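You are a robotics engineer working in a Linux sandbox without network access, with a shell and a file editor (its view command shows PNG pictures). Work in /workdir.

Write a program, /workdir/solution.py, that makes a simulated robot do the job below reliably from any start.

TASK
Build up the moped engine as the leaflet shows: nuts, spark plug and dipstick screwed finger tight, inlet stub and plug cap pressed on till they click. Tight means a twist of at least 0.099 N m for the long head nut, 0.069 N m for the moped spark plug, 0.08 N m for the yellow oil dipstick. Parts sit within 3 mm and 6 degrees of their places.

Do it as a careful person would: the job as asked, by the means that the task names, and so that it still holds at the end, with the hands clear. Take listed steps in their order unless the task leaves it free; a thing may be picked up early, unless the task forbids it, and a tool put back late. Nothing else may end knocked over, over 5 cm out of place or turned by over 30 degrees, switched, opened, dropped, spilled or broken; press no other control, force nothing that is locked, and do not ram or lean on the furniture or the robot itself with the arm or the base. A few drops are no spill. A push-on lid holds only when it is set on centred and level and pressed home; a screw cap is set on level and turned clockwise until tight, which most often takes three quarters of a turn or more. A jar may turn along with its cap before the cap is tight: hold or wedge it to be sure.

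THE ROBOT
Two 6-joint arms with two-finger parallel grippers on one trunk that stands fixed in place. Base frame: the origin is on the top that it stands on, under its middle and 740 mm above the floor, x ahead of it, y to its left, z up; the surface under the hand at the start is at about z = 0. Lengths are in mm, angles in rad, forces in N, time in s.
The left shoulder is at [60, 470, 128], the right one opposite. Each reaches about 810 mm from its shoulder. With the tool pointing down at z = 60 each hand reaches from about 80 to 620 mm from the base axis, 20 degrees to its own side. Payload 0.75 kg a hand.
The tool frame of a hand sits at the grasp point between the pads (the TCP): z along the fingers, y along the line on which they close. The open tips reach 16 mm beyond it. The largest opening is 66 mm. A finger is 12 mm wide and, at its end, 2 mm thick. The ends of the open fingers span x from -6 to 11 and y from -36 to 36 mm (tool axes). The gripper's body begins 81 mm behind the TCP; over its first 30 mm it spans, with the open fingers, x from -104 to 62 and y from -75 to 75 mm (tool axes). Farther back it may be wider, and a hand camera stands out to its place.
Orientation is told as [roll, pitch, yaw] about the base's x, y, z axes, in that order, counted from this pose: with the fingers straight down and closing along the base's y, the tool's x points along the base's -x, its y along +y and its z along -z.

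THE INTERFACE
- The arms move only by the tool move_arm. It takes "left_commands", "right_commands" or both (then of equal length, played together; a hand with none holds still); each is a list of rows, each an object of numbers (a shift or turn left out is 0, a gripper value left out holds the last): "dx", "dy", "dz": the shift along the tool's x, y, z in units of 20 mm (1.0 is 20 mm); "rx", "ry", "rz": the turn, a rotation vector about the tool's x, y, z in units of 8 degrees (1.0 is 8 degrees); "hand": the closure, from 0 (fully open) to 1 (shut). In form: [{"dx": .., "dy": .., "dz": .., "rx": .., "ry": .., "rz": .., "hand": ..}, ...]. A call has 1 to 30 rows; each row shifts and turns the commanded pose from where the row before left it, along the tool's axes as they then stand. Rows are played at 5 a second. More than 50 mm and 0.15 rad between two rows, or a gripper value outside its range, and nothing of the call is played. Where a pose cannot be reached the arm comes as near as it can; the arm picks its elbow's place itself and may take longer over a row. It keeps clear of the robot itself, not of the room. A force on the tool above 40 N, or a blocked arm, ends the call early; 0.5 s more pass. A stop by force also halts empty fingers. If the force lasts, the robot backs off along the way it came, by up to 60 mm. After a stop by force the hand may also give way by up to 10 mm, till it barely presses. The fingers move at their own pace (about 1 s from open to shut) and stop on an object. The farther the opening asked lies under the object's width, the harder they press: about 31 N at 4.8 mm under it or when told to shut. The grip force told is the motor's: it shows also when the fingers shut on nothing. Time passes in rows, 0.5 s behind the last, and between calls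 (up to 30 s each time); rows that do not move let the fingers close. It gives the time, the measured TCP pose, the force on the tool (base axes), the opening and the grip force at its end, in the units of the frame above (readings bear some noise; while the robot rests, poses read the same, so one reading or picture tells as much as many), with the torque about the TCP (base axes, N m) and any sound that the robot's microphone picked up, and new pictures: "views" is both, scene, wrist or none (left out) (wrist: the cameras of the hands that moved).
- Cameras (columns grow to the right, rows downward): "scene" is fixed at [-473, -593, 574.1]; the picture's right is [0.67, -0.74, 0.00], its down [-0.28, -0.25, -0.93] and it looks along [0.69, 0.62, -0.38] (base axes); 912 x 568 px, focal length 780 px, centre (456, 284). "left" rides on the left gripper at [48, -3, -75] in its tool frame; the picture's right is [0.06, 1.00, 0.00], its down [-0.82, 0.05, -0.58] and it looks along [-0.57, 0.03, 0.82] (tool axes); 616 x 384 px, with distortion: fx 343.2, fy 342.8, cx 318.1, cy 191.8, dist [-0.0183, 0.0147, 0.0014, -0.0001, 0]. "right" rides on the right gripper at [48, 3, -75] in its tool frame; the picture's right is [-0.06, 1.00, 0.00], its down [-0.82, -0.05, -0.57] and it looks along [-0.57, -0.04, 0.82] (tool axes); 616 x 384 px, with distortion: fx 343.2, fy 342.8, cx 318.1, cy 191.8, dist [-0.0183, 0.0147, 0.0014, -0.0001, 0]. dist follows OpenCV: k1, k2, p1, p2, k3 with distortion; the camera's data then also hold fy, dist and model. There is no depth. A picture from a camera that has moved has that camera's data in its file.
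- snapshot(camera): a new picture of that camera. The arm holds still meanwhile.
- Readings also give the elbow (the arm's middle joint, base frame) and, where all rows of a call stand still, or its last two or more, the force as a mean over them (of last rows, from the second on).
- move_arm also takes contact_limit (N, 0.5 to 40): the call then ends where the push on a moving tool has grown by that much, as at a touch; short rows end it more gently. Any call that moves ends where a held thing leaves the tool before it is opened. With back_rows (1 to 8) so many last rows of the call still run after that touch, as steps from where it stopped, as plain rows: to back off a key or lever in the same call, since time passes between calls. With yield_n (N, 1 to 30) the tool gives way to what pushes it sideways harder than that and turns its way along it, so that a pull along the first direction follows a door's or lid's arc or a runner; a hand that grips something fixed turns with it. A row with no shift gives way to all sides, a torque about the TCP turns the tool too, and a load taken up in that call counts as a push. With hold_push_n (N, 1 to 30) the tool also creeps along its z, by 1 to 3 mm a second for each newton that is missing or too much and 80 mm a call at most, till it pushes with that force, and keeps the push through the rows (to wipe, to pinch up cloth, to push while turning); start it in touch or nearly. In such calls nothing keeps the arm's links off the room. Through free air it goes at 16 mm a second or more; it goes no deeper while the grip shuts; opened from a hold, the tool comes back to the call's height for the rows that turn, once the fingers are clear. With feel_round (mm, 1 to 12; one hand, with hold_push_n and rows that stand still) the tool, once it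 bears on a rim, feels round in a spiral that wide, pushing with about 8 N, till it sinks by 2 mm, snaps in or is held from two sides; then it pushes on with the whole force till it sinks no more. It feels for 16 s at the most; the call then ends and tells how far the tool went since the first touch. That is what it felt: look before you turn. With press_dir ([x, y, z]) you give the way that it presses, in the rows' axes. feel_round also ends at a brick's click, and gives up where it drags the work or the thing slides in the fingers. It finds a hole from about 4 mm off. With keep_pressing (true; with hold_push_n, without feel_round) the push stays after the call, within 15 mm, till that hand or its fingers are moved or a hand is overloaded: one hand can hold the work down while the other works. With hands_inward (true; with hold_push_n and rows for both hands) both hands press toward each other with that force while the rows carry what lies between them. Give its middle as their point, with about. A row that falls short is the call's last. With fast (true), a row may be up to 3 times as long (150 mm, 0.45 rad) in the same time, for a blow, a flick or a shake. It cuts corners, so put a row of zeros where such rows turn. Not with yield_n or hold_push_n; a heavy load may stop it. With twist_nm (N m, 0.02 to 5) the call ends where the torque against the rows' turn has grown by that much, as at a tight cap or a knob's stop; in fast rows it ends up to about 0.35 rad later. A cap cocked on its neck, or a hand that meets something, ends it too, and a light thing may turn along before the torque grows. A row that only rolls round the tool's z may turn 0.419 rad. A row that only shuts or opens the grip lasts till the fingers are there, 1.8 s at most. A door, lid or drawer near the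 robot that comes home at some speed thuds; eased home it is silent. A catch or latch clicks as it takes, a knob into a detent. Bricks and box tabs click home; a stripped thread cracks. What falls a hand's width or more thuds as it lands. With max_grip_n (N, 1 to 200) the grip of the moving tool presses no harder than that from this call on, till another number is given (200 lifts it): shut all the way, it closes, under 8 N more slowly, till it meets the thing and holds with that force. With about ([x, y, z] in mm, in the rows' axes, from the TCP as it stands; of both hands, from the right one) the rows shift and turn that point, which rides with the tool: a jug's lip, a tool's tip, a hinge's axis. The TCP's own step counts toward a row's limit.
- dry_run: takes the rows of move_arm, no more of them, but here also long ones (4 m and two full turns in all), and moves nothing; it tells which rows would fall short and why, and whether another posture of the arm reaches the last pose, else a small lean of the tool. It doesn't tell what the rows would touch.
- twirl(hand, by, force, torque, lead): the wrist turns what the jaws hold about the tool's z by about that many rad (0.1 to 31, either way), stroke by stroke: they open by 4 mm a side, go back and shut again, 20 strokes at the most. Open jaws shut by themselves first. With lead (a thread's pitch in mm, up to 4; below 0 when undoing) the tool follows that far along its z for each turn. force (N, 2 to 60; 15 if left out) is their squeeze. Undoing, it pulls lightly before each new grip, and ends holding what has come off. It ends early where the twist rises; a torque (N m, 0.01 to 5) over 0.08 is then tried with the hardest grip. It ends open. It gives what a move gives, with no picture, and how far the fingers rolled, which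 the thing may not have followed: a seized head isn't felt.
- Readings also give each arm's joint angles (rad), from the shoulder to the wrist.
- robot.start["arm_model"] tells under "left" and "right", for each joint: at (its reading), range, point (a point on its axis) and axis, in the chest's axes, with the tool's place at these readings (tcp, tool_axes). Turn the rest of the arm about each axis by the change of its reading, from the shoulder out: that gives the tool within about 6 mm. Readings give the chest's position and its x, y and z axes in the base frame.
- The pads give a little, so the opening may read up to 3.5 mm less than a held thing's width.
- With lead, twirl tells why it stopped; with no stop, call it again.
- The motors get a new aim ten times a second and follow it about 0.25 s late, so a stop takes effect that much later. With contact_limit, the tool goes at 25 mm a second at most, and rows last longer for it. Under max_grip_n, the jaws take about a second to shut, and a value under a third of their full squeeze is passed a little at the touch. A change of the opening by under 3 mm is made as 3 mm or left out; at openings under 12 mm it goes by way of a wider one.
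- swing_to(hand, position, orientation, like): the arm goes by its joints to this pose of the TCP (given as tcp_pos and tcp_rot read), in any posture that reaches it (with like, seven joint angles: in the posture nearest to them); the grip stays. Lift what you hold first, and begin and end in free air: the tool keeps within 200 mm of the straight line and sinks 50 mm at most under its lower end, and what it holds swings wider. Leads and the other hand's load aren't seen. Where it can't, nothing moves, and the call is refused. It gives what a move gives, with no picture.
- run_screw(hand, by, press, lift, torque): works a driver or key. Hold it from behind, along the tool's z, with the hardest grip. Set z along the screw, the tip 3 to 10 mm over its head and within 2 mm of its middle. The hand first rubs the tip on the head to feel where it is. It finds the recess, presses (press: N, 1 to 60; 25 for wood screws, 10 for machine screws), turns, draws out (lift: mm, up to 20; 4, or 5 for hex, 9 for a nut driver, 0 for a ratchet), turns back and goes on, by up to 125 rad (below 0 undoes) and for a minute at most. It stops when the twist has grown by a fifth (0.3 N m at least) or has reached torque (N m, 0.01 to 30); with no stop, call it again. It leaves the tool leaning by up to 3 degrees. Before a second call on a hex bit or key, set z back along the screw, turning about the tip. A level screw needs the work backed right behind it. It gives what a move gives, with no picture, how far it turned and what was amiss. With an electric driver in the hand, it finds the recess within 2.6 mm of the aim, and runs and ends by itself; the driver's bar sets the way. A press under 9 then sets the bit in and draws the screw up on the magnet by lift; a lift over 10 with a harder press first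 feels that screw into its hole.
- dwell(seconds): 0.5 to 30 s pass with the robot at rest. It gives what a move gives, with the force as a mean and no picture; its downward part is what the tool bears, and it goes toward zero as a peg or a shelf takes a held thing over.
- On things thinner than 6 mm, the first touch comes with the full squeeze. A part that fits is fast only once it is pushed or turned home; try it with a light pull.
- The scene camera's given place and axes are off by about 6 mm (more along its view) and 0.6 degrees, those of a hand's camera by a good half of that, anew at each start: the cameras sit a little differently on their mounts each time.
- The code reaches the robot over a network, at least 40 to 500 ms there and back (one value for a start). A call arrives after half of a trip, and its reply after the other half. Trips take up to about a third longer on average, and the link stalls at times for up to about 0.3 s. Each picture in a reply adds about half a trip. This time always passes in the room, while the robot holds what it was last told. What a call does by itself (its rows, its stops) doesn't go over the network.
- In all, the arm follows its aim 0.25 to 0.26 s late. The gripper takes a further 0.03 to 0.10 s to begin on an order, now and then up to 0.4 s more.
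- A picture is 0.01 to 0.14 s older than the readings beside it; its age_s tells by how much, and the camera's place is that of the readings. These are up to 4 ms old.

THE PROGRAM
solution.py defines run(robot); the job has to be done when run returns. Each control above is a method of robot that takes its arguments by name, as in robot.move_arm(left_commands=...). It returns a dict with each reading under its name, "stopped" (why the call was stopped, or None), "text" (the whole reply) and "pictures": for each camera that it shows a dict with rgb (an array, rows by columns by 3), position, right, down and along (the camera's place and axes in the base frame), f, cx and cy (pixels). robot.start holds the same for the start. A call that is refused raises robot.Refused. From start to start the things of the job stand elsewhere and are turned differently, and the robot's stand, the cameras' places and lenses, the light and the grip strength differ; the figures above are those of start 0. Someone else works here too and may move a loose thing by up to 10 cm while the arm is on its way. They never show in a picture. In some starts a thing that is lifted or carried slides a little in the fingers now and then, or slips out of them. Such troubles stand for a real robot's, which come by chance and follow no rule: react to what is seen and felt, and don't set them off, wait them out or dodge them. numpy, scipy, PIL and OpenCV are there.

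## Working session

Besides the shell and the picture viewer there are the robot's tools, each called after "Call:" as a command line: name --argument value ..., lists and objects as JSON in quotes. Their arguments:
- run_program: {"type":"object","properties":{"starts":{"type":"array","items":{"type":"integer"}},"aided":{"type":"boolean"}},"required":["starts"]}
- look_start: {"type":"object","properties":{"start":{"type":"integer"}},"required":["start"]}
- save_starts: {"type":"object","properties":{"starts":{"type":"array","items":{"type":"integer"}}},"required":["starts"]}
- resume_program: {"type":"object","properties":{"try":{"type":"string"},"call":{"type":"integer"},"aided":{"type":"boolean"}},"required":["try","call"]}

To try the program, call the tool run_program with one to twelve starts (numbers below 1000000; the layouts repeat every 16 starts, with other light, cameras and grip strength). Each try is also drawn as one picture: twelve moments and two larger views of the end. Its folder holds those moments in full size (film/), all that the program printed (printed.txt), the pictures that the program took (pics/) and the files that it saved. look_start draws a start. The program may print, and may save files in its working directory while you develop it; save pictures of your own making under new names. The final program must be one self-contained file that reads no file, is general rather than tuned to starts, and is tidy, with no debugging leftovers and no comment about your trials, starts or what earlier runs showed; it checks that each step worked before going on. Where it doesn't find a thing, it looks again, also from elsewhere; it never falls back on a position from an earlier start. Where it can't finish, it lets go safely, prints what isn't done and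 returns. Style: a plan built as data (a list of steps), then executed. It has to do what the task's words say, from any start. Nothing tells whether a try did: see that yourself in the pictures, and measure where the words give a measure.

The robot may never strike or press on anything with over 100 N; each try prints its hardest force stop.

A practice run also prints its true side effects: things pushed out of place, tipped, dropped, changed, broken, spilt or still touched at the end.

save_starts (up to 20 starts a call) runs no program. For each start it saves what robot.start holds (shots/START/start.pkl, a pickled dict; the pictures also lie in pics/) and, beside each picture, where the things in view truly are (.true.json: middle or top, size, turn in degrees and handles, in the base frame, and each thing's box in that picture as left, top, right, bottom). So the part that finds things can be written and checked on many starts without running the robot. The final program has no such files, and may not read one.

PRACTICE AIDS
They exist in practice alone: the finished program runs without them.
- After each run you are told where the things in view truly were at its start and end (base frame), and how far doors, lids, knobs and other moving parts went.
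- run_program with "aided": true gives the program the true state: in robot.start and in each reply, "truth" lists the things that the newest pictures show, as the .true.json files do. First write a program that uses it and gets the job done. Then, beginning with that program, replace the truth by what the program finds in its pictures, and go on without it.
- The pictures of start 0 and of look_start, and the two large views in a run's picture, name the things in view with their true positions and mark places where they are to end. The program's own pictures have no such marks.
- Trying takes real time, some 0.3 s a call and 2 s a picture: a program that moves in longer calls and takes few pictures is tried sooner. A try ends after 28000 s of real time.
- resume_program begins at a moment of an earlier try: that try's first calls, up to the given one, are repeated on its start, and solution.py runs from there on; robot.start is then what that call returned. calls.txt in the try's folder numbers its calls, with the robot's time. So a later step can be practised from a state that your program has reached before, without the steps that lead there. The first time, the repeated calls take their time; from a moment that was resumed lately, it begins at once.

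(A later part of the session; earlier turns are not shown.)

```bash
cd /workdir && cat src/30_arm.py src/40_calib.py src/50_parts.py
```

```text
# -------------------------------------------------------------------- arms

WIDEST = 66.0
TIP = 16.0
PAD = 3.3
TICK = 1.5e-3
WANDER, WANDER_LENGTH = np.repeat([1.0, 3.5e-3], 3), 20.0


class Trouble(Exception):
    """Something did not work out; the step at hand may be tried again."""


def read_pose(reply, hand):
    R = Rotation.from_euler("xyz", reply[hand + "_tcp_rot"]).as_matrix()
    return pose(reply[hand + "_tcp_pos"], R) @ DOWN


def camera_pose(picture):
    return frame(picture["position"], picture["along"], np.asarray(picture["right"]))


def joints_near(hand, T, q):
    """Joint angles for T that lie next to q."""
    q = q.copy()
    for _ in range(5):
        J, error = jacobian(hand, q), gap(forward(hand, q), T)
        J[3:] *= 200
        error[3:] *= 200
        q += np.linalg.solve(J.T @ J + 4 * np.eye(6), J.T @ error)
    return q


class Lag:
    """A Kalman filter for how far the joints stay behind their aims.

    Its state is each joint's sag and friction, and a wander of the whole aim that changes as the aim travels.
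    """

    def __init__(self, hand):
        self.hand = hand
        self.value = np.r_[0, -14, -9, 0, 0, 0, 5, 11, 9, 3.5, 3, 4, np.zeros(6)] * 1e-3
        self.doubt = np.diag(np.r_[[3e-3] * 6, [1.5e-3] * 6, WANDER] ** 2)

    @property
    def friction(self):
        return self.value[6:12]

    def terms(self, q, way):
        """The shoulder's sag grows with the arm's reach."""
        reach = UPPER_ARM[0] * np.cos(q[1]) + UPPER_ARM[2] * np.sin(q[1]) + FOREARM * np.sin(q[1] + q[2])
        return np.c_[np.diag([1, (reach - 110) / 240, 1, 1, 1, 1]), np.diag(way * np.ones(6)), -inv(jacobian(self.hand, q))]

    def lead(self, q, way=0):
        return self.terms(q, way) @ self.value

    def travel(self, distance):
        keep = np.r_[np.ones(12), np.full(6, np.exp(-distance / WANDER_LENGTH))]
        drift = np.array([0.3, 1, 1, 0.3, 0.3, 0.3] + [0.1] * 6) * 1e-4
        self.value *= keep
        self.doubt *= np.outer(keep, keep)
        self.doubt += np.diag(np.r_[drift ** 2 * distance, WANDER ** 2 * (1 - keep[12:] ** 2)])

    def learn(self, q, ahead, moved):
        """Takes note that the joints have moved so far, to q, and that their aims lie so far ahead."""
        strain = (ahead - self.lead(q)) / self.friction
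        slid = (np.abs(strain) > 1) | (np.abs(moved) > 0.7 * TICK) & (strain * np.sign(moved) > 0.2)
        slid &= np.abs(ahead - self.lead(q)) < 0.04
        H = self.terms(q, np.sign(strain))[slid]
        gain = self.doubt @ H.T @ inv(H @ self.doubt @ H.T + np.eye(len(H)) * TICK ** 2)
        self.value += gain @ (ahead[slid] - H @ self.value)
        self.value[6:12] = np.clip(self.friction, 1.5e-3, 16e-3)
        self.doubt -= gain @ H @ self.doubt


class Arm:
    """One arm. All poses given to it are true ones; it allows for its joints' offsets, sag and friction."""

    def __init__(self, robot, hand, team):
        self.robot, self.hand, self.team = robot, hand, team
        self.offsets, self.base, self.lag = np.zeros(6), np.eye(4), Lag(hand)
        self.opening, self.view, self.gains = WIDEST, None, np.ones(3, np.float32)
        self.load = self.grip = self.grasped = self.held = None
        self.burden, self.match, self.span, self.heard = 0.0, 0.0, 0.0, ""
        self.read(robot.start)
        self.aim = read_pose(robot.start, hand)
        self.mount = self.told_mount = inv(self.aim) @ camera_pose(robot.start["pictures"][hand])
        self.home = tool_at((270, 400 * SIDE[hand], 290))

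    @property
    def other(self):
        return next(arm for arm in self.team.values() if arm is not self)

    def tool_for(self, q):
        return self.base @ forward(self.hand, q + self.offsets)

    @property
    def tool(self):
        return self.tool_for(self.q)

    @property
    def bears_down(self):
        """Tells whether the tool plainly rests on something."""
        return self.wrench[2] > 9

    def joints(self, T, slack=0.0):
        """The joint readings that put the tool at T; None if it is out of reach, or the forearm would meet the stand."""
        q, (x, y, z) = inverse(self.hand, inv(self.base) @ T), apply(T, -Z * HAND)
        if q is None or y * SIDE[self.hand] < 90 and x < 106 - z / 3 - 100 * slack:
            return None
        q = q - self.offsets
        return q if (q > JOINT_LOW - slack).all() and (q < JOINT_HIGH + slack).all() else None

    def read(self, reply):
        self.posture = list(map(float, reply[self.hand + "_joint angles"]))
        q = np.array(self.posture)[[0, 1, 3, 4, 5, 6]]
        q[[0, 3, 5]] *= -SIDE[self.hand]
        self.q = joints_near(self.hand, read_pose(reply, self.hand), q)
        self.width = reply[self.hand + "_gripper_width"]
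        self.wrench = np.r_[reply[self.hand + "_ft_force"], reply[self.hand + "_wrist_torque"]]
        if self.load:
            self.load.T = self.tool @ self.held

    def call(self, name, **arguments):
        try:
            reply = getattr(self.robot, name)(**arguments)
        except self.robot.Refused as refusal:
            raise Trouble(f"the robot refused: {refusal}") from None
        if name not in ("snapshot", "dry_run"):
            for arm in self.team.values():
                arm.read(reply)
        self.heard += f" {reply.get('heard', '')}".rstrip()
        picture = reply.get("pictures", {}).get(self.hand)
        if picture is not None:
            self.q = joints_near(self.hand, camera_pose(picture) @ inv(self.told_mount), self.q)
            self.view = View(self, picture)
        return reply

    def preview(self, T):
        """The view that the camera would have with the tool at T, but for its picture."""
        view = copy(self.view)
        view.q, view.width = self.joints(T), round(self.opening)
        view.place()
        return view

    def look(self):
        self.call("snapshot", camera=self.hand)
        return self.view

    def commands(self, steps):
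        """The robot's rows for steps, each a change of pose in the tool's axes."""
        rows = [(*step[:3, 3] / 20, *log(step[:3, :3]) / (8 * DEG), 1 - self.opening / WIDEST) for step in steps]
        return {self.hand + "_commands": [dict(zip(("dx", "dy", "dz", "rx", "ry", "rz", "hand"), map(float, row))) for row in rows]}

    def rows(self, steps, look=False, **options):
        """Plays steps, and raises Trouble if the arm or its load does not follow."""
        self.lag.travel(sum(norm(step[:3, 3]) + 100 * norm(log(step[:3, :3])) for step in steps))
        for i in range(0, len(steps), 30):
            views, before = "wrist" if look and i + 30 >= len(steps) else "none", self.q
            reply = self.call("move_arm", **self.commands(steps[i:i + 30]), views=views, **options)
            why, part = reply["stopped"] or "short of its aim" * ("out of reach" in reply["text"]), self.load
            if why:
                back = (before - self.q) * min(0.03 / (norm((before - self.q)[:3]) + 1e-6), 1) * (not reply["stopped"])
                self.anchor(forward(self.hand, self.aim_for(self.q + back)))
            if part and ("left the tool" in why or self.width < 1.5):
                self.release()
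                part.lost = True
                raise Trouble(f"the {part.kind.name} slipped out of the fingers")
            if part and self.width < self.span - 5:
                self.span = self.width
                raise Trouble(f"the {part.kind.name} has slid in the fingers")
            if why and not ("twist_nm" in options and "torque" in why):
                raise Trouble(f"the {self.hand} arm was {why}")
        return reply

    def play(self, aims, look=False, free=False, **options):
        """Runs through joint aims, one a row; free tells that the tool touches nothing."""
        steps, before = [], self.q
        for q in aims:
            start, way = self.aim, gap(self.aim, forward(self.hand, q))
            n = int(max(norm(way[:3]) / 48, norm(way[3:]) / 0.148)) + 1
            for t in np.arange(1, n + 1) / n:
                T = nudge(start, way * t)
                steps.append(inv(self.aim) @ T)
                self.aim = T
        reply = self.rows(steps, look, **options)
        if free and not self.bears_down:
            self.lag.learn(self.q, aims[-1] - self.q - self.give(self.q, Z * self.burden), self.q - before)
        return reply

    def give(self, q, force):
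        """How far the joints' aims must lie beyond q for the tool to exert this force."""
        return jacobian(self.hand, q)[:3].T @ force / 1000 / STIFFNESS

    def aim_for(self, q, way=0):
        return q + self.lag.lead(q, way) + self.give(q, Z * self.burden)

    def anchor(self, T):
        """Makes the commanded pose a known one again: T, as the readings tell it."""
        posture = self.posture
        for T in (T, shift(z=60) @ T, self.home):
            angles = Rotation.from_matrix(T[:3, :3] @ DOWN[:3, :3]).as_euler("xyz")
            try:
                self.call("swing_to", hand=self.hand, position=T[:3, 3].tolist(), orientation=angles.tolist(), like=posture)
            except Trouble:
                T = forward(self.hand, self.q)
            wrist_flipped = self.q[4] < 0
            if not wrist_flipped:
                break
        self.aim = T
        self.lag.travel(WANDER_LENGTH)

    def between(self, A, B, shares):
        """Poses on the way from A to B: the tool goes straight and turns as the joints would turn it."""
        qa, qb = (inverse(self.hand, inv(self.base) @ T) for T in (A, B))
        if qa is None or qb is None:
            raise Trouble("a pose is out of reach")
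        return [pose(A[:3, 3] + (B[:3, 3] - A[:3, 3]) * t, (self.base @ forward(self.hand, qa + (qb - qa) * t))[:3, :3])
                for t in shares]

    def length(self, A, B):
        """The length of that way in mm, with turns counted in."""
        qa, qb = (inverse(self.hand, inv(self.base) @ T) for T in (A, B))
        if qa is None or qb is None:
            return np.inf
        turned = max(norm(gap(A, B)[3:]), abs(qb[5] - qa[5]) - abs(qb[0] - qa[0]), *np.abs(qb - qa)[1:5])
        return max(norm(B[:3, 3] - A[:3, 3]), 300 * turned)

    def inward(self, T):
        """The way from a tool at T to the robot's stand or the arm's shoulder; zero where the hand can meet neither."""
        ways = [(at - T[:3, 3]) * (1, 1, 0) for at in (np.zeros(3), SHOULDER[self.hand])]
        return sum(unit(way) * (norm(way) < near) for way, near in zip(ways, (130, 260)))

    def rehearse(self, stops, margin):
        """What the robot says about the way through these stops, were it nearer to its body by a margin."""
        shares = np.linspace(0, 1, 30 // len(stops) + 1)[1:]
        poses = [T for A, B in zip([self.tool] + stops, stops) for T in self.between(A, B, shares)]
        way = [self.joints(pose(margin * self.inward(T)) @ T, 0.5) for T in poses]
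        aims = [self.aim] + [forward(self.hand, self.aim_for(q)) for q in way if q is not None]
        return self.call("dry_run", **self.commands(inv(A) @ B for A, B in zip(aims, aims[1:])))["text"]

    def barred(self, T):
        """Tells whether the robot keeps the tool from this pose, as too near to its body."""
        verdict = self.rehearse([self.home, T], 9) if self.inward(T).any() else ""
        return "no clear posture" in verdict and "other arm" not in verdict

    def go(self, *stops, look=False, pace=1.0, push=None, free=True):
        """Goes through the stops in straight lines, easing in and out of each.

        push is a force that the tool is to exert at the end; free tells that it touches nothing.
        """
        aims, start, q, lag = [], self.tool, self.q, self.lag
        for stop in stops:
            length = min(self.length(start, stop), 3000)
            t = np.linspace(0, 1, int(max(length / 33, np.sqrt(length) / 2.2) / pace) + 2)[1:]
            goals = [inverse(self.hand, inv(self.base) @ T) for T in self.between(start, stop, t * t * (3 - 2 * t))]
            if any(goal is None for goal in goals):
                raise Trouble("the way is out of reach")
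            goals = np.array(goals) - self.offsets
            steps = np.diff(np.r_[[q], goals], axis=0)
            moves = np.abs(steps).sum(0) > TICK
            lag.value[12:] *= np.exp(-length / WANDER_LENGTH)
            aims += [self.aim_for(goal, np.sign(step) * moves) for goal, step in zip(goals, steps)]
            start, q = stop, goals[-1]
        if push is not None:
            aims += [aims[-1] + self.give(q, push) * share for share in (0.33, 0.67, 1)]
        return self.play(aims + aims[-1:] * (4 if look else 1), look, free and push is None)

    def draw_back(self, tool, distance):
        """Draws the hand back from pose tool along its fingers, as far as the arm reaches; at need it goes straight up."""
        ways = [tool @ shift(z=-distance * share) for share in (1, 0.75, 0.5)]
        self.go(next((T for T in ways if self.length(tool, T) < np.inf), shift(z=distance / 2) @ tool), free=False)

    def miss(self, T):
        """The gap to pose T of the tool's nose: the underside of its load, or else its fingertips."""
        nose = pose(self.held[:3, 3] if self.load else Z * TIP)
        return gap(self.tool @ nose, T @ nose)

    def inch(self, T, look=False, free=True):
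        """One small correction toward T. Turning a joint back costs accuracy, so others stand in where they can."""
        weights, q = np.array([1, 1, 0.25, 30, 30, 30]), self.q
        J = jacobian(self.hand, q + self.offsets)
        J[:3] += np.cross(J[3:].T, self.tool[:3, :3] @ (self.held[:3, 3] if self.load else Z * TIP)).T
        aim, error, options = joints_near(self.hand, self.aim, q), self.miss(T) * weights, []
        middle, levers = self.aim_for(q), norm(J[:3], axis=0) + 100
        for used in product((0, 1), repeat=6):
            A = J * weights[:, None] * used
            change = np.linalg.solve(A.T @ A + 100 * np.eye(6), A.T @ error)
            aims = np.where(used, middle + change + np.sign(change) * self.lag.friction, aim)
            options.append((norm(A @ change - error) ** 2 + 0.05 * norm((aims - aim) * levers), used, aims))
        return self.play([min(options)[2]] * 2, look, free)

    def settle(self, T, within=0.9, tries=3):
        """Corrects the tool's pose until its nose is that near to where it should be."""
        for _ in range(tries):
            if norm(self.miss(T) * (1, 1, 0.2, 20, 20, 20)) < within or self.bears_down:
                break
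            self.inch(T)

    def roll(self, angle, advance=0.0, off=0.0, **options):
        """Turns the hand clockwise, as it looks, about a line so far off its axis, while it advances along that."""
        count = int(abs(angle) / 0.41) + 1
        step = shift(off, 0, advance / count) @ turn(Z, angle / count) @ shift(-off)
        self.aim = self.aim @ np.linalg.matrix_power(step, count)
        return self.rows([step] * count, **options)

    def set_fingers(self, opening, force=200, look=False):
        self.opening = float(np.clip(opening, 0, WIDEST))
        return self.rows([np.eye(4)] * 2, look, max_grip_n=force)

    def hold(self, part, grip, held):
        """Takes note that the fingers hold a part, with the pose held in the tool's frame."""
        self.load, self.grip, self.burden, self.match = part, grip, HOLDS[part.kind].weight, 0.0
        self.held, self.grasped, self.span = held, held, self.width
        part.T = self.tool @ held

    def release(self):
        self.load, self.burden = None, 0.0


# ------------------------------------------------------------- calibration

def matched_points(views):
    """Points that several views show: for each sighting its view, its point and its direction."""
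    sift = cv2.SIFT_create(1200, contrastThreshold=0.015, enable_precise_upscale=True)
    spots, marks = [], []
    for view in views:
        keys, d = sift.detectAndCompute(cv2.cvtColor(view.rgb, cv2.COLOR_RGB2GRAY), view.free)
        spots.append((np.array([k.pt for k in keys]) - view.K[:2, 2]) / np.diag(view.K)[:2])
        marks.append(np.sqrt(d / d.sum(1, keepdims=True)))
    first = np.cumsum([0] + [len(s) for s in spots])
    links = []
    for i in range(len(views)):
        for j in range(i):
            likeness = marks[i] @ marks[j].T
            a, b = np.arange(len(likeness)), likeness.argmax(1)
            second, best = np.partition(likeness, -2, axis=1)[:, -2:].T
            good = (1 - best < 0.68 * (1 - second)) & (likeness.argmax(0)[b] == a)
            a, b = a[good], b[good]
            if len(a) < 15:
                continue
            agree = cv2.findEssentialMat(spots[i][a], spots[j][b], np.eye(3), cv2.USAC_MAGSAC, 0.999, 1 / views[i].f)[1]
            if agree is not None and agree.sum() >= 15:
                links.append(np.c_[first[i] + a, first[j] + b][agree.ravel() > 0])
    a, b = np.concatenate(links).T
    label = connected_components(coo_matrix((np.ones(len(a)), (a, b)), shape=(first[-1],) * 2), directed=False)[1]
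    seen_in = np.repeat(np.arange(len(views)), np.diff(first))
    _, pair, count = np.unique(label * len(views) + seen_in, return_inverse=True, return_counts=True)
    keep = count[pair] == 1
    keep &= np.bincount(label[keep], minlength=len(label))[label] >= 2
    return seen_in[keep], np.unique(label[keep], return_inverse=True)[1], np.concatenate(spots)[keep]


def calibrate(arms, views):
    """Finds each arm's joint offsets and the true seats of its camera and base, so that all views agree."""
    seen_in, point, spot = matched_points(views)
    n, f = point.max() + 1, views[0].f
    spread = np.tile([0.05] * 6 + [2.5] * 3 + [0.005] * 3 + [1.0] * 3 + [0.004] * 3, 2)
    size = len(spread)
    x = np.zeros(size)

    def seats(arm, x):
        offsets, mount, base = x.reshape(2, 3, 6)[int(arm.hand == "right")]
        return offsets, nudge(arm.told_mount, mount), nudge(pose(SHOULDER[arm.hand]), base) @ pose(-SHOULDER[arm.hand])

    def camera(view, x):
        offsets, mount, base = seats(view.arm, x)
        return base @ forward(view.arm.hand, view.q + offsets) @ mount

    def per_point(values):
        total = np.zeros((n,) + values.shape[1:])
        np.add.at(total, point, values)
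        return total

    for round_, scale in enumerate((25, 15, 8, 4, 2, 1.2, 0.8, 0.6, 0.6, 0.6, 0.6, 0.6)):
        T = np.array([camera(view, x) for view in views])
        A = np.array([[gap(t, camera(view, x + d)) / 1e-5 for d in np.eye(size) * 1e-5] for view, t in zip(views, T)])
        eye, R = T[seen_in, :3, 3], T[seen_in, :3, :3]
        if round_ < 5:
            ray = unit(np.einsum("nij,nj->ni", R, np.c_[spot, np.ones(len(spot))]))
            across = np.eye(3) * 1.0001 - ray[:, :, None] * ray[:, None, :]
            points = np.linalg.solve(per_point(across), per_point(across @ (eye + 400 * ray)[:, :, None]))[:, :, 0]
        arm_to_point = points[point] - eye
        local = np.einsum("nji,nj->ni", R, arm_to_point)
        z = np.maximum(local[:, 2:], 20)
        error = f * (spot - local[:, :2] / z)
        root = np.sqrt((local[:, 2] > 60) / (1 + (norm(error, axis=1) / scale) ** 2)) / max(0.4, scale / 2)
        J = np.concatenate([np.broadcast_to(np.eye(2), (len(z), 2, 2)), -(local[:, :2] / z)[:, :, None]], 2)
        Jp = (J * (f * root[:, None] / z)[:, :, None]) @ R.transpose(0, 2, 1)
        Jx = np.concatenate([-Jp, Jp @ skew(arm_to_point)], 2) @ A.transpose(0, 2, 1)[seen_in]
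        r = (error * root[:, None])[:, :, None]
        Jpt, flat = Jp.transpose(0, 2, 1), Jx.reshape(-1, size)
        V, W, g = inv(per_point(Jpt @ Jp) + 1e-5 * np.eye(3)), per_point(Jpt @ Jx), per_point(Jpt @ r)
        VW = (V @ W).reshape(-1, size)
        S = flat.T @ flat - W.reshape(-1, size).T @ VW + np.diag(spread ** -2.0)
        step = np.linalg.solve(S, flat.T @ r.ravel() - VW.T @ g.ravel() - x / spread ** 2)
        x += step
        points += (V @ g)[:, :, 0] - (VW @ step).reshape(n, 3)
    for arm in arms.values():
        arm.offsets, arm.mount, arm.base = seats(arm, x)
    for view in views:
        view.place()
    fits = norm(error, axis=1) < 1
    return {hand: sum(fits[seen_in == i].sum() for i, v in enumerate(views) if v.arm.hand == hand) for hand in arms}


# -------------------------------------------------- the engine and its parts
# A part's frame has its origin at the middle of its underside and z up, as the part is mounted.
# The engine's frame lies on the table under the cylinder; its y points away from the gearbox.

STUDS = [(28.0, -28.0), (-28.0, 28.0), (-28.0, -28.0), (28.0, 28.0)]
STUD_TOP, POCKET, FILLER = 210.0, -83.0, -144.0


def sideways(points, axis, at):
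    """Points of an upright solid, laid along axis x (0) or y (1) and moved to at."""
    return points[:, [[2, 0, 1], [1, 2, 0]][axis]] + at


def stud_holes(r, z):
    return [circle(r, z, x, y, 16) for x, y in STUDS]


class Kind:
    """A kind of thing.

    turns tells in how many turns about its z it looks the same (0: in any), and nearly in how many it almost
    does. rests are the ways that it may lie, as degrees of tilt and of spin, floors the heights that it may lie
    at, and swing how far it may be turned. patch picks the solids that have its colour.
    """

    def __init__(self, name, colour, shape, turns=1, nearly=1, rests=((0, 0),), floors=(0, 12), swing=180, patch=slice(None)):
        self.name, self.colour, self.shape, self.turns, self.nearly = name, colour, shape, turns, nearly
        self.rests, self.floors, self.swing, self.patches = rests, floors, swing * DEG, shape.solids[patch]
        self.height = shape.corners[:, 2].max()
        self.small, self.flat = bool(shape.radius < 40), bool(self.height < 4)


def leaflet(x, left, right, depth):
    return np.array([(x + back, y, z) for back, z in ((0, 0), (0, 3), (151, 265), (154, 265), (depth, 0)) for y in (left, right)])


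ENGINE = Kind("engine", "red", Shape(
    [block(75, 122.5, 0, 7, y=-51), *(rod(3.2, 100, STUD_TOP, x, y, 16) for x, y in STUDS), rod(23.5, 100, 143.6),
     block(47, 47, 64, 100, corner=12), block(40, 62.3, 62, 90, y=-105.6, corner=12), rod(13.7, 90, 101, y=FILLER)],
    [oblong(15.2, 10.4, 90, y=POCKET), circle(8.5, 101, y=FILLER)],
    [block(44, 108, 5, 62, y=-61), sideways(rod(42, -63, 0), 0, (0, 0, 52)), sideways(rod(29, -53, 0), 0, (0, -112, 42)),
     sideways(rod(7, -69, 0), 0, (0, -112, 42)), *(rod(5.5, 7, 11, x, y, 8) for x in (-65, 65) for y in (-163.5, 61.5))],
    spacing=2), floors=(0,), patch=slice(1), swing=20)
BOARD = Kind("parts board", "wood", Shape(
    [block(105, 109.6, 0, 12), block(23.8, 104.8, 12, 42, x=76), block(3.2, 75, 12, 20, x=-80, y=30)],
    [oblong(14.2, 10.3, 42, x=76, y=75), oblong(8.3, 8.3, 42, x=76, y=-70)], spacing=3), floors=(0,), patch=slice(1), swing=20)
LEAFLET = Kind("leaflet", "grey", Shape(
    [leaflet(0, 210.4, -210.4, 3)], bulk=[leaflet(4, 209, -209, 200), block(14, 209, 0, 1, x=15)], spacing=4),
    floors=(0,), patch=slice(2, 3), swing=25)
NEXT_JOB = Kind("job next door", "grey", Shape([], bulk=[
    leaflet(135, -660, -1100, 200), block(100, 90, 0, 12, 10, -598), block(92, 74, 12, 60, 6, -598),
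    block(15, 15, 60, 74, 80, -536), block(80, 120, 0, 150, 10, -848)]))
RACK = Kind("gasket rack", "wood", Shape(
    [block(100, 44.7, 0, 12), block(95, 3.5, 12, 24, y=13), block(95, 3.5, 12, 24, y=-13)], spacing=3), 2, floors=(0,), patch=slice(1))
STAND = Kind("robot's stand", "grey", Shape([], bulk=[
    rod(53, 0, 62), rod(35, 62, 100), np.r_[circle(31, 100, x=-7), circle(31, 550, x=-157)],
    *(rod(r, low, high, *at[:2], n=16) for at in SHOULDER.values() for r, low, high in ((110, 0, 25), (65, 25, 170)))]))
REED = Kind("reed block", "yellow", Shape(
    [np.r_[oblong(13.5, 2, 0), oblong(13.5, 9.5, 16.5), oblong(13.5, 9.5, 28)], block(20.4, 17.5, 28, 30.5), rod(12.9, 30.5, 44.7)],
    [circle(10.3, 44.7)]), 2, 4, rests=[(0, 0), (64, 0), (108, 0), (76, 90), (118, 90), (180, 0)], patch=slice(1, 3))
STUB = Kind("inlet stub", "grey", Shape(
    [rod(17.6, 0, 31.7), rod(18, 3.3, 10), rod(18, 21.7, 28.5)], [circle(13.7, 31.7), circle(13.7, 0)[::-1]]),
    0, rests=[(0, 0), (20, 0), (90, 0)])
DIPSTICK = Kind("dipstick", "yellow", Shape(
    [rod(2.8, 0.2, 20, n=16), rod(7.1, 20, 28), rod(13.7, 28, 32), block(11.7, 5.7, 32, 47.5, corner=2.5)]),
    2, rests=[(97, 90), (117, 0), (69, 0), (69, 90), (180, 0)])
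GASKET = Shape([rod(30.5, 0.3, 2, n=48), *(rod(8.6, 0.3, 2, x, y, 20) for x, y in STUDS)],
               [circle(24, 2, n=48), *stud_holes(4.1, 2)])
BASE_GASKET = Kind("green base gasket", "green", GASKET, 4, floors=(0, 24))
HEAD_GASKET = Kind("copper head gasket", "copper", GASKET, 4, floors=(0, 24))
FINS, PORT = block(46, 46, 0, 70, corner=12), sideways(circle(11, 66), 1, (0, 0, 28))
PIPE = [sideways(piece, 1, (0, 0, 28)) for piece in (rod(13, 46, 60), rod(16, 60, 66))]
EXHAUST = Shape(PIPE, [PORT], [FINS])
BARREL = Kind("barrel", "grey", Shape(
    [FINS, *PIPE], [circle(33.2, 70), circle(23.6, 70), *stud_holes(4.1, 70), PORT], spacing=1.5), 1, 4, floors=(0,))
HEAD = Kind("cylinder head", "grey", Shape(
    [block(46, 46, 0, 11.6, corner=12), *(rod(8.7, 11.6, 22, x, y, 20) for x, y in STUDS), rod(12.4, 11.6, 15),
     *(fin for s in (1, -1) for fin in (block(37.5, 1.1, 11.6, 33, y=44 * s), block(44.5, 1.1, 11.6, 35.5, y=14.3 * s),
                                        block(13.6, 1.1, 11.6, 35.5, x=30.9 * s)))],
    [circle(7.4, 15), *stud_holes(4.2, 22)], spacing=1.5), 2, 4, floors=(0,))
WASHER = Kind("washer", "yellow", Shape([rod(8.4, 0, 3)], [circle(3.85, 3, n=16)], spacing=0.7), 0, floors=(0, 12, 20))
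NUT = Kind("head nut", "grey", Shape(
    [rod(7.5, 0.2, 26.8, n=6)], [circle(3.5, 26.8, n=16), circle(3.5, 0.2, n=16)[::-1]], spacing=0.7),
    6, rests=[(90, 0), (65, 0), (0, 0)])
PLUG = Kind("spark plug", "grey", Shape(
    [rod(7, 0, 10.5), rod(9.5, 10.5, 19), rod(11.9, 19, 26.5, n=6), np.r_[rod(5.75, 26.5, 56.6, n=20), circle(4.6, 57.8, n=20)],
     np.r_[rod(2.9, 57.8, 64.9, n=16), circle(2, 65.8, n=16)]]), 6, rests=[(0, 0), (100, 0)], floors=(0, 12, 31.5))
CAP = Kind("plug cap", "red", Shape([np.r_[rod(9.5, 0, 39), circle(8, 41)], rod(5.8, 41, 51.7)]), 0, rests=[(90, 0), (0, 0)], patch=slice(1))
```

```bash
cd /workdir && cat src/55_find.py src/60_room.py src/65_grips.py
```

```text
# ----------------------------------------------------------- finding things

# Colours as the logs of red over green and of blue over green.
TINTS = [("table", -0.15, -0.06), ("grey", 0, 0), ("grey", 0.07, -0.1), ("wood", 0.18, -0.28), ("wood", 0.28, -0.48),
         ("copper", 0.36, -0.37), ("red", 0.6, 0), ("red", 1.1, 0), ("green", -0.22, -0.42), ("yellow", 0.22, -0.75),
         ("yellow", 0.2, -1.3), ("blue", -0.2, 0.25)]
CELL = 2.0
CREDIBLE = 0.3
WORK_AREA = (-20, 580), (-640, 620)


class Thing:
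    """A thing at pose T.

    A part has a seat from when an arm, its fitter, lowers it there. It is guided once it has got onto its guide,
    fast once it is pressed home or tight, and mounted once it is also seen to sit on its seat. misses holds the
    arm and the tool's pose of each try to pick it up that failed.
    """

    def __init__(self, kind, T):
        self.kind, self.T, self.misses = kind, T, []
        self.picked = self.seat = self.fitter = None
        self.guided = self.fast = self.mounted = self.lost = False

    @property
    def middle(self):
        return apply(self.T, self.kind.shape.middle)


def screens_of(things):
    return [(thing.kind.shape, thing.T) for thing in things]


def balance_colours(arm, views):
    """Finds the gains that free an arm's camera of its colour cast, from the bare table before the robot."""
    table = np.mgrid[40:200:4, -330:330:4, 0:1].reshape(3, -1).T
    colours = np.concatenate([sample(v.rgb, v.project(table[v.shows(table)])).reshape(-1, 3) for v in views if v.arm is arm])
    tints = np.log((colours[:, ::2] + 1.0) / (colours[:, 1:2] + 1.0))
    red, blue = np.exp(np.array([-0.165, -0.065]) - np.median(tints, axis=0))
    arm.gains = np.float32([red, 1, blue])


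@lru_cache(maxsize=48)
def tint_map(view):
    """For each pixel the index of the nearest of TINTS."""
    r, g, b = cv2.split(np.log(cv2.GaussianBlur(view.rgb.astype(np.float32), (0, 0), 0.8) * view.arm.gains + 8))
    return np.argmin([(r - g - u) ** 2 + (b - g - v) ** 2 for _, u, v in TINTS], axis=0).astype(np.uint8)


def colour_mask(view, colour):
    return np.float32([name == colour for name, _, _ in TINTS])[tint_map(view)]


def paint(view, corners, picture, value):
    """Fills the outline of a convex solid, as the view shows it, into the picture."""
    if view.depth(corners).max() > 20:
        outline = cv2.convexHull(view.project(corners).clip(-2e4, 2e4).round().astype(np.int32))
        cv2.fillConvexPoly(picture, outline, float(value))


def disc(size):
    return cv2.getStructuringElement(cv2.MORPH_ELLIPSE, (size, size))


def bare_pixels(view, screens):
    """Where the view shows these shapes, with no edges on them but their own."""
    covered, expected = np.zeros((2, *view.free.shape), np.uint8)
    for shape, T in screens:
        for solid in shape.solids:
            paint(view, apply(T, solid), covered, 1)
        expected[tuple(Edges(shape, T, view, screens).uv.round().astype(int).T[::-1])] = 1
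    edges = (norm(np.concatenate(slopes(view), 2), axis=2) > 2.5) * view.free * (1 - cv2.dilate(expected, disc(5)))
    return covered > cv2.morphologyEx(cv2.medianBlur(edges, 3), cv2.MORPH_CLOSE, disc(15))


class Votes:
    """Level maps of the share of the views that see a colour, leaving out what known things hide.

    On those of them that are a backdrop, the colour counts where there are edges that do not belong to them.
    """

    def __init__(self, colour, views, things, area, backdrop):
        self.views, self.pictures, self.maps = views, [], {}
        self.x, self.y = np.meshgrid(*(np.arange(*span, CELL, dtype=np.float32) for span in area))
        self.solids = [(999 if thing.kind.colour == colour and thing not in backdrop else corners[:, 2].max(), corners)
                       for thing in things for corners in (apply(thing.T, solid) for solid in thing.kind.shape.solids)]
        self.solids.sort(key=lambda solid: solid[0])
        for view in views:
            tops = np.full(view.free.shape, -99, np.int16)
            for top, corners in self.solids:
                paint(view, corners, tops, top)
            tops[view.free == 0] = 999
            coloured = colour_mask(view, colour) > (bare_pixels(view, screens_of(backdrop)) if backdrop else 0)
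            self.pictures.append((coloured.astype(np.uint8), cv2.dilate(tops, np.ones((5, 5)))))

    def ground(self, z):
        """A map of where the top of a known thing lies at about this height."""
        ground = np.zeros(self.x.shape, np.uint8)
        for _, corners in self.solids:
            if abs(corners[:, 2].max() - z) < 12:
                cells = (corners[:, :2] - (self.x[0, 0], self.y[0, 0])) / CELL
                cv2.fillConvexPoly(ground, cv2.convexHull(cells.astype(np.int32)), 1)
        return cv2.dilate(ground, np.ones((7, 7)))

    def at(self, z):
        z = round(z / 4) * 4
        if z not in self.maps:
            total = np.zeros(self.x.shape + (2,), np.float32)
            for view, (coloured, tops) in zip(self.views, self.pictures):
                free = np.uint8(tops < z + 10) * 255
                picture = cv2.merge([coloured * free, free])
                H = view.K @ view.T[:3, :3].T @ np.c_[X * CELL, Y * CELL, (self.x[0, 0], self.y[0, 0], z) - view.eye]
                seen = cv2.warpPerspective(picture, H, self.x.shape[::-1], flags=cv2.WARP_INVERSE_MAP | cv2.INTER_LINEAR)
                dx, dy, dz = self.x - np.float32(view.eye[0]), self.y - np.float32(view.eye[1]), float(z - view.eye[2])
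                ahead = dx * float(view.T[0, 2]) + dy * float(view.T[1, 2]) + dz * float(view.T[2, 2]) > 20
                total += seen * (ahead * (330 ** 2 / (dx * dx + dy * dy + dz * dz + 200 ** 2)) ** 2 / 255)[..., None]
            self.maps[z] = total[..., 0] / (total[..., 1] + 0.1)
        return self.maps[z]


def attitudes(kind, fallen):
    """The ways that a kind of thing may lie, each with the middle of its coloured part at the origin."""
    patch = np.concatenate(kind.patches)
    middle = (patch.min(0) + patch.max(0)) / 2
    step = min(20 * DEG, 6 / norm(patch - middle, axis=1).max())
    tilts = (15, 32, 50, 70) if kind.flat else (25, 50) if kind.small else ()
    for tilt, spin in [*kind.rests, *product(tilts * fallen, (0,) if kind.small else (0, 30, 60))]:
        period = 2 * np.pi if tilt % 180 else 2 * np.pi / kind.turns if kind.turns else step / 2
        yaws = np.linspace(-period / 2, period / 2, int(period / step) + 1, endpoint=False)
        for yaw in yaws[np.abs(yaws) <= kind.swing]:
            yield turn(Z, yaw) @ turn(X, tilt * DEG) @ turn(Z, spin * DEG) @ pose(-middle)


def stencil(kind, A):
    """A filter that answers to the outline, from above, of a thing in this attitude."""
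    outlines = [apply(A, solid)[:, :2] / CELL for solid in kind.patches]
    half = int(np.abs(np.concatenate(outlines)).max()) + 5
    inside = np.zeros((2 * half + 1,) * 2, np.uint8)
    for outline in outlines:
        cv2.fillConvexPoly(inside, cv2.convexHull(((outline + half) * 16).astype(np.int32)), 1, shift=4)
    inner, outer = inside - cv2.erode(inside, disc(9)), cv2.dilate(inside, disc(9)) - inside
    return np.float32(inner / inner.sum() - outer / outer.sum())


def best_views(point, views, screens, count=6):
    """The views that show the place best."""
    probes = point + 6 * np.array([X, -X, Y, -Y, Z])
    worth = [view.shows(probes, screens).mean() / norm(view.eye - point) for view in views]
    return [views[i] for i in np.argsort(worth)[::-1][:count] if worth[i] > 1 / 1500]


def slide(shape, T, views, span, screens=()):
    """The level shift of T, by up to span, at which the shape's edges fall on the most contrast."""
    steps = np.linspace(-span, span, 2 * int(span / 1.6) + 1)
    shifts = np.stack(np.meshgrid(steps, steps, 0.0), -1).reshape(-1, 3)
    score, total = np.zeros(len(shifts)), 1.0
    for view in views:
        edges = Edges(shape, T, view, screens)
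        some = slice(None, None, len(edges.uv) // 70 + 1)
        contrast = view.contrast(view.project(edges.points[some] + shifts[:, None]), edges.across[some])
        score += contrast / (contrast + 2.5) @ edges.pixels[some] * some.step
        total += edges.pixels.sum()
    return score.max() / total, pose(shifts[score.argmax()]) @ T


def colour_share(kind, T, views, screens):
    """How much more of the kind's colour the views show on the thing than round about it."""
    sums = np.zeros((2, 2))
    for view in views:
        edges = Edges(kind.shape, T, view, screens)
        own, mask = np.zeros(view.free.shape, np.float32), colour_mask(view, kind.colour)
        for solid in kind.patches:
            paint(view, apply(T, solid), own, 1)
        for side in (2.5, -2.5):
            uv = edges.uv + side * edges.across
            inside, coloured = sample(own, uv), sample(mask, uv)
            sums += [[inside @ coloured, inside.sum()], [(1 - inside) @ coloured, (1 - inside).sum()]]
    return np.dot((1, -0.5), sums[:, 0] / (sums[:, 1] + 1))


def best_fit(kind, fits, views, screens):
    """The pose and the merit of the best of these fits; a coloured thing has to show its colour."""
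    def rated(T, quality, pixels):
        merit = quality * (1 if kind.colour == "grey" else 0.25 + 0.75 * colour_share(kind, T, views, screens))
        return (merit - 0.15) * np.sqrt(pixels), T, merit

    return max((rated(*result) for result in fits), key=lambda rating: rating[0])[1:]


class Sighting:
    """A thing fitted to views from T on. merit tells how well it fits, weight how much it explains, and
    evidence how much of that its edges alone bear out.

    Bare metal mirrors what is round it, so sharp edges make up for some lack of its colour.
    """

    def __init__(self, kind, T, views, screens, reach=3.0):
        lean = 0.25 if kind.small or kind.flat else 0.02
        spread = (5, 5, 20 * lean + 1, lean, lean, 0.2)
        self.T, quality, pixels = fit(kind.shape, T, views, spread, reach, screens)
        self.merit = quality * (0.25 + 0.75 * colour_share(kind, self.T, views, screens))
        self.weight, self.evidence = (self.merit - 0.2) * pixels, (quality - 0.3) * pixels
        self.credible = self.merit > CREDIBLE or kind.colour == "grey" and self.merit > 0.7 * CREDIBLE and quality > 0.4
        self.middle = apply(self.T, kind.shape.middle)


def weightiest(kind, poses, views, screens, reach=3.0):
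    """The best of the fits that start from these poses, and from the turns that look nearly like it."""
    best = max((Sighting(kind, T, views, screens, reach) for T in poses), key=lambda s: s.weight)
    turned = [best.T @ turn(Z, 2 * np.pi * k / kind.nearly) for k in range(1, kind.nearly // max(kind.turns, 1))]
    return max([best] + [Sighting(kind, T, views, screens, reach) for T in turned], key=lambda s: s.weight)


def find(kind, views, things, area=WORK_AREA, places=5, ledges=()):
    """Sightings of a kind of thing besides the known things, the best first.

    ledges are further heights that it may have fallen onto, wherever something is there to bear it.
    """
    backdrop = [thing for thing in things if thing.mounted and ledges and kind.colour == "grey"]
    votes, screens, guesses, found = Votes(kind.colour, views, things, area, backdrop), screens_of(things), [], []
    space = Space(screens)
    for A in attitudes(kind, bool(ledges)):
        lowest, kernel = apply(A, kind.shape.corners)[:, 2].min(), stencil(kind, A)
        for floor in {*kind.floors, *ledges}:
            ground = 1 if floor in kind.floors else votes.ground(floor)
            if not np.any(ground):
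                continue
            answer = cv2.filter2D(votes.at(floor - lowest), -1, kernel) * ground
            peaks = np.flatnonzero((answer == cv2.dilate(answer, np.ones((9, 9)))) & (answer > 0.12))
            guesses += [(answer.flat[i], shift(votes.x.flat[i], votes.y.flat[i], floor - lowest), A)
                        for i in peaks[np.argsort(-answer.flat[peaks])[:2 * places]]]
    guesses.sort(key=lambda guess: -guess[0])
    guesses = [guess for guess in guesses if guess[0] > 0.4 * guesses[0][0] and not (ledges and space.buries(guess[1][:3, 3]))]
    size = kind.shape.radius
    while guesses and len(found) < places:
        best, place = guesses[0][0], guesses[0][1][:3, 3]
        here = [norm(P[:2, 3] - place[:2]) < min(size, 30) for _, P, _ in guesses]
        poses = [P @ A for (answer, P, A), near in zip(guesses, here) if near and answer > 0.65 * best][:80]
        guesses = [guess for guess, near in zip(guesses, here) if not near]
        seen_by = best_views(place + Z * (0 if kind.small else kind.height / 2), views, screens)
        unlike = []
        for _, T in sorted((slide(kind.shape, T, seen_by[:3], min(4 + size / 8, 13), screens) for T in poses), key=lambda s: -s[0]):
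            if all(norm(gap(T, U) / np.repeat((7, 0.5), 3)) > 1 for U in unlike):
                unlike.append(T)
        found.append(weightiest(kind, unlike[:5], seen_by, screens))
    found.sort(key=lambda s: -s.merit)
    return [s for i, s in enumerate(found) if all(norm(s.middle - other.middle) > 0.8 * size for other in found[:i])]


def levelling(things):
    """The change of frame that puts these things, which stand on the table, at z = 0."""
    feet = np.array([thing.T[:3, 3] for thing in things])
    terms = np.r_[np.c_[np.ones(len(feet)), feet[:, :2]], [[0, 200, 0], [0, 0, 50]]]
    height, along_x, along_y = np.linalg.lstsq(terms, np.r_[feet[:, 2], 0, 0], rcond=None)[0]
    return inv(pose(Z * height, exp((along_y, -along_x, 0))))


# ---------------------------------------------------------- room to move in

# The fingers' rail with its housing, the camera, a bracket across from it, and the wrist.
HAND_SHAPE = [np.r_[block(17, 75, -101, -75), block(34, 32, -135, -92, x=-4)], block(20, 12, -95, -73, x=41.5),
              np.r_[oblong(9, 23, -92, x=-93), oblong(36, 23, -104, x=-68), oblong(26, 23, -141, x=-58)], block(32, 32, -200, -135)]
AMPLE = 25.0


@lru_cache(maxsize=48)
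def hand_clouds(opening):
    """Points all over the pieces of the hand, blades first, and the extra room that each piece is given."""
    solids = fingers(opening)
    return [(skin(solid, 2.5), 0) for solid in solids[::2]] + [(skin(solid, 5), 1.5) for solid in solids[1::2] + HAND_SHAPE]


@lru_cache(maxsize=48)
def hand_shape(opening):
    return Shape([], bulk=fingers(opening) + HAND_SHAPE)


LINK = Shape([], bulk=[rod(40, -30, 330, n=8)])


def arm_shapes(arm):
    """The arm's links and hand as they stand, each with its pose."""
    _, _, (_, shoulder, elbow, _, wrist, _) = chain(arm.hand, arm.q)
    links = [(LINK, frame(a, b - a, np.cross(Z, wrist - shoulder))) for a, b in ((shoulder, elbow), (elbow, wrist))]
    return links + [(hand_shape(round(arm.width)), arm.tool)]


class Space:
    """The table, and shapes (each with its pose) that a hand has to keep clear of."""

    def __init__(self, shapes, table=True):
        solids = [apply(T, solid) for shape, T in shapes for solid in shape.solids]
        self.faces = [faces @ inv(T) for shape, T in shapes for faces in shape.faces]
        self.low, self.high = np.array([s.min(0) for s in solids]), np.array([s.max(0) for s in solids])
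        self.floor = 0 if table else -np.inf

    def clearance(self, T, clouds):
        """How near the clouds come to anything with the tool at T; below zero they cut into it."""
        room = AMPLE
        for cloud, extra in clouds:
            points = T[:3, :3] @ cloud.T + T[:3, 3:]
            low, high = points.min(1), points.max(1)
            room = min(room, low[2] - self.floor - extra)
            apart = np.maximum(self.low - high, low - self.high).max(1)
            for k in np.flatnonzero(apart < max(room + extra, 0)):
                outside = (self.faces[k][:, :3] @ points + self.faces[k][:, 3:]).max(0)
                room = min(room, max(outside.min(), apart[k]) - extra)
        return room

    def leeway(self, arm, T, clouds):
        """The clearance of the clouds and of the arm's forearm."""
        q = inverse(arm.hand, inv(arm.base) @ T)
        if q is None:
            return -np.inf
        _, _, elbow, _, wrist, _ = apply(inv(T) @ arm.base, chain(arm.hand, q)[2])
        return self.clearance(T, clouds + [(np.linspace(elbow, wrist, 31), 26)])

    def buries(self, point, depth=0.0):
        """Tells whether the point lies at least that deep within something."""
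        return self.clearance(pose(point), [(np.zeros((1, 3)), 0)]) < -depth

    def bears(self, point):
        """Tells whether something could lie at this point: there is room over it, and a solid thing under it."""
        return self.buries(point - 5 * Z) and not self.buries(point + 4 * Z)

    def free_round(self, x, y):
        """How far the table is free round this spot."""
        apart = np.maximum(np.maximum(self.low[:, :2] - (x, y), (x, y) - self.high[:, :2]), 0)
        return norm(apart[self.low[:, 2] < 100], axis=1).min()


def carried(arm, opening=None):
    """The clouds of the arm's hand and of what it holds."""
    if arm.load:
        return hand_clouds(round(arm.width)) + [(apply(arm.held, arm.load.kind.shape.cloud), 0)]
    return hand_clouds(round(arm.opening if opening is None else opening))


def route(arm, goal, space, clouds):
    """Stops that take the tool to the goal, clear of everything."""
    start = arm.tool
    ends = [(T, space.leeway(arm, T, clouds)) for T in (start, goal)]
    slack = 0.05 + np.maximum(np.maximum(JOINT_LOW - arm.q, arm.q - JOINT_HIGH).max(), 0)

    def clear(A, B, margin):
        if arm.length(A, B) == np.inf:
            return False
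        count = int(arm.length(A, B) / 12) + 2
        for T in arm.between(A, B, np.arange(1, count + 1) / count):
            needed = min(margin, *(room - 1.5 + 0.12 * norm(T[:3, 3] - end[:3, 3]) for end, room in ends))
            if arm.joints(T, slack) is None or space.leeway(arm, T, clouds) < needed:
                return False
        return True

    def raised(T, z):
        """T lifted toward that height, and drawn in and leant outward where the arm needs it."""
        outward = unit((T[:3, 3] - SHOULDER[arm.hand]) * (1, 1, 0))
        for give in (0, 0.1, 0.2, 0.35, 0.5):
            U = nudge(T, np.r_[Z * max(z - T[2, 3], 0) - outward * give * 60, np.cross(outward, Z) * give])
            if arm.joints(U) is not None:
                return U
        return T

    def ways():
        backed = [[T @ shift(z=-50)] if arm.joints(T @ shift(z=-50)) is not None else [] for T in (start, goal)]
        apart = pose(unit((start - arm.other.tool)[:3, 3] * (1, 1, 0)) * 70) @ start
        plain = [[], backed[0], backed[1], backed[0] + backed[1], [apart]]
        for z in (max(start[2, 3], goal[2, 3]), 130, 200, 270, 330):
            up, down = raised(start, z), raised(goal, z)
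            plain += [[up], [down], [up, down], backed[0] + [down], [up] + backed[1], [up, arm.home, down]]
        yield from sorted(plain, key=lambda way: sum(arm.length(A, B) + 50 for A, B in zip([start] + way, way + [goal])))
        random = np.random.default_rng(0)
        for _ in range(100):
            out, via, into = (nudge(T, random.normal((0, 0, size, 0, 0, 0), (size,) * 3 + (size / 320,) * 3))
                              for T, size in ((start, 45), (arm.between(start, goal, [random.random()])[0], 85), (goal, 45)))
            up, down = raised(start, via[2, 3]), raised(goal, via[2, 3])
            for way in ([via], [out], [into], [up, via], [out, into], [up, via, down], [out, arm.home, into]):
                if all(arm.joints(T) is not None for T in way):
                    yield way

    for margin in (14, 8):
        options = ([T for before, T in zip([start] + way, way) if min(norm(gap(before, T)), norm(gap(T, goal))) > 1e-6] + [goal]
                   for way in ways())
        for stops in islice((stops for stops in options if all(clear(A, B, margin) for A, B in zip([start] + stops, stops))), 25):
            if "short" not in arm.rehearse(stops, margin - 8):
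                return stops
    raise Trouble(f"the {arm.hand} hand finds no clear way")


# ------------------------------------------------------------------- grips

class Waist:
    """A level z of a part at which the fingers can close on a certain width.

    headings are those, in degrees, along which they can close (None: any), or with lengthwise they close along
    the part's axis. out is how far the place lies off that axis, off where it is to lie along the tool's x,
    and give how much less than the width the fingers may read.
    """

    def __init__(self, z, width, headings=None, out=0.0, off=PAD, give=7.0, lengthwise=False):
        self.z, self.width, self.out, self.off, self.least = z, width, out, off, max(width - give, 1.8)
        self.round, self.lengthwise = headings is None, lengthwise
        self.angles = np.radians(range(0, 180, 15) if self.round else headings)


class Holds:
    """How a kind of part is held: with the fingertips down to the waist top to mount it, at a low waist to
    hand it over, and at a spare one to get it out of a corner.

    stands tells that it can be left upright on the table, and leans by how many degrees the hand may lean at
    the top. squeeze and weight are in N.
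    """

    def __init__(self, top, low=(), spare=(), stands=True, leans=(0,), squeeze=200, weight=0.0):
        self.top, self.low, self.waists = top, low, [*low, *spare]
        self.stands, self.leans, self.squeeze, self.weight = stands, np.radians(leans), squeeze, weight


LEANS = (0, 20, -20, 32, -32, 44, -44)
GASKET_HOLDS = Holds(Waist(-3, 61, [0, 90]), spare=[Waist(1, 7.3, [a for a in range(0, 360, 15) if a % 90 in (0, 15, 75)], out=26.9)], leans=LEANS)
HOLDS = {
    REED: Holds(Waist(33, 25.8), [Waist(18, 27, [0]), Waist(22, 19, [90])], [Waist(39, 25.8)], stands=False, leans=LEANS),
    STUB: Holds(Waist(17, 36), [Waist(6, 36, give=12)],
                [Waist(25, 36, give=12), Waist(16, 31.7, give=12, lengthwise=True)], squeeze=8),
    DIPSTICK: Holds(Waist(34, 11.4, [90], off=0), [Waist(17, 14.2, give=13)],
                    [Waist(30, 27.4), Waist(41, 11.4, [90]), Waist(41, 23.4, [0]), Waist(12, 5.6)], stands=False),
    BASE_GASKET: GASKET_HOLDS,
    HEAD_GASKET: GASKET_HOLDS,
    BARREL: Holds(Waist(52, 22.4, [0, 90, 180, 270], out=34.8), leans=LEANS[:3], weight=2.0),
    HEAD: Holds(Waist(18, 30.8, [90]), leans=LEANS[:5], weight=1.0),
    WASHER: Holds(Waist(-3, 16.8), leans=LEANS),
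    NUT: Holds(Waist(15, 14, [30, 90, 150], off=0), [Waist(4, 14.5)], [Waist(13.5, 14.5), Waist(13.5, 26.6, lengthwise=True)]),
    PLUG: Holds(Waist(40, 11.6, off=0), [Waist(22, 22)], [Waist(42, 11.6)]),
    CAP: Holds(Waist(24, 19), [Waist(9, 19)],
               [Waist(22, 19), Waist(33, 19), Waist(46, 11.6), Waist(25.8, 51.7, lengthwise=True)]),
}


class Grip:
    """A hold at a waist of a part, with the fingertips depth beyond the point at; T is the tool in the part's frame."""

    def __init__(self, waist, at, approach, closing, depth):
        self.waist, self.width, self.at, self.depth = waist, waist.width, at, depth
        across = np.cross(closing, approach)
        self.T = pose(at - waist.off * across - (TIP - depth) * approach, np.c_[across, closing, approach])
        self.upright = approach[2] < -0.99

    def shallower(self):
        """This grip, and the same with the fingertips ever less deep."""
        yield self
        for depth in (7, 5.5, 4, 3):
            if depth < self.depth and self.depth > 4:
                yield Grip(self.waist, self.at, self.T[:3, 2], self.T[:3, 1], depth)


@lru_cache(maxsize=None)
def top_grips(kind):
    """The grips at the top waist. A leaning hand takes a flat part with the lower corners of its fingertips."""
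    waist, grips = HOLDS[kind].top, []
    for lean, angle in product(HOLDS[kind].leans, waist.angles):
        approach = exp(heading(angle) * lean) @ -Z
        at = Z * (waist.z + 4 + 3 * abs(lean)) + waist.out * heading(angle) + 1.5 * kind.flat * unit(approach * (1, 1, 0))
        grips += [Grip(waist, at, approach, side * heading(angle), 4) for side in (1, -1)]
    return grips


def other_grips(kind, T):
    """The grips at other waists that come down on a part at pose T."""
    up = T[2, :3]
    for waist in HOLDS[kind].waists:
        for closing in [Z] if waist.lengthwise else map(heading, waist.angles + np.arctan2(-up[0], up[1]) * waist.round):
            if abs(up @ closing) < 0.52:
                down = -unit(up - (up @ closing) * closing)
                for lean in np.radians(range(-48, 49, 12)):
                    approach = exp(closing * lean) @ down
                    yield from (Grip(waist, Z * waist.z + waist.out * closing, approach, side * closing, 9) for side in (1, -1))


def ends_of(kind, T):
    """The pose of a part, and for one whose ends are alike also that with its ends changed over."""
    return [T, T @ shift(z=27) @ turn(X, np.pi)] if kind is NUT else [T]


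def spun_like(kind, T, like):
    """T turned about its own z to lie as like does, where that makes next to no difference to the part."""
    return frame(T[:3, 3], T[:3, 2], like[:3, 0]) if kind.turns in (0, 6) else T


def at_rest(kind, T):
    """T set level, and down on what it lies on, where it is off by no more than an error of measurement."""
    if angle_between(T[:3, 2], Z) < (12 if kind is WASHER else 5) * DEG:
        T = frame(apply(T, kind.shape.middle), Z, T[:3, 0]) @ pose(-kind.shape.middle)
    lowest = apply(T, kind.shape.corners)[:, 2].min()
    floor = min(kind.floors, key=lambda z: abs(z - lowest))
    return shift(z=floor - lowest if abs(floor - lowest) < 2 or lowest < 0 else 0) @ T


def comfort(arm, T):
    """How well the arm reaches T: at most 0, and minus infinity if it does not."""
    q = arm.joints(T)
    if q is None:
        return -np.inf
    cramped = np.maximum(0.45 - np.minimum(q - JOINT_LOW, JOINT_HIGH - q), 0)
    return -8 * (cramped ** 2).sum() - 0.05 * q[5] ** 2 - 0.3 * q[3] ** 2


def widest_room(space, T, width):
    """The room that fingers about to close on this width have on both their sides, and the opening for it."""
    return max(((min(margin, space.clearance(T, hand_clouds(opening))), opening)
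                for margin in (6, 4, 2.5) for opening in [min(round(width + 2 * margin), round(WIDEST))]),
               key=lambda option: option[0] + option[1] / 10)
```

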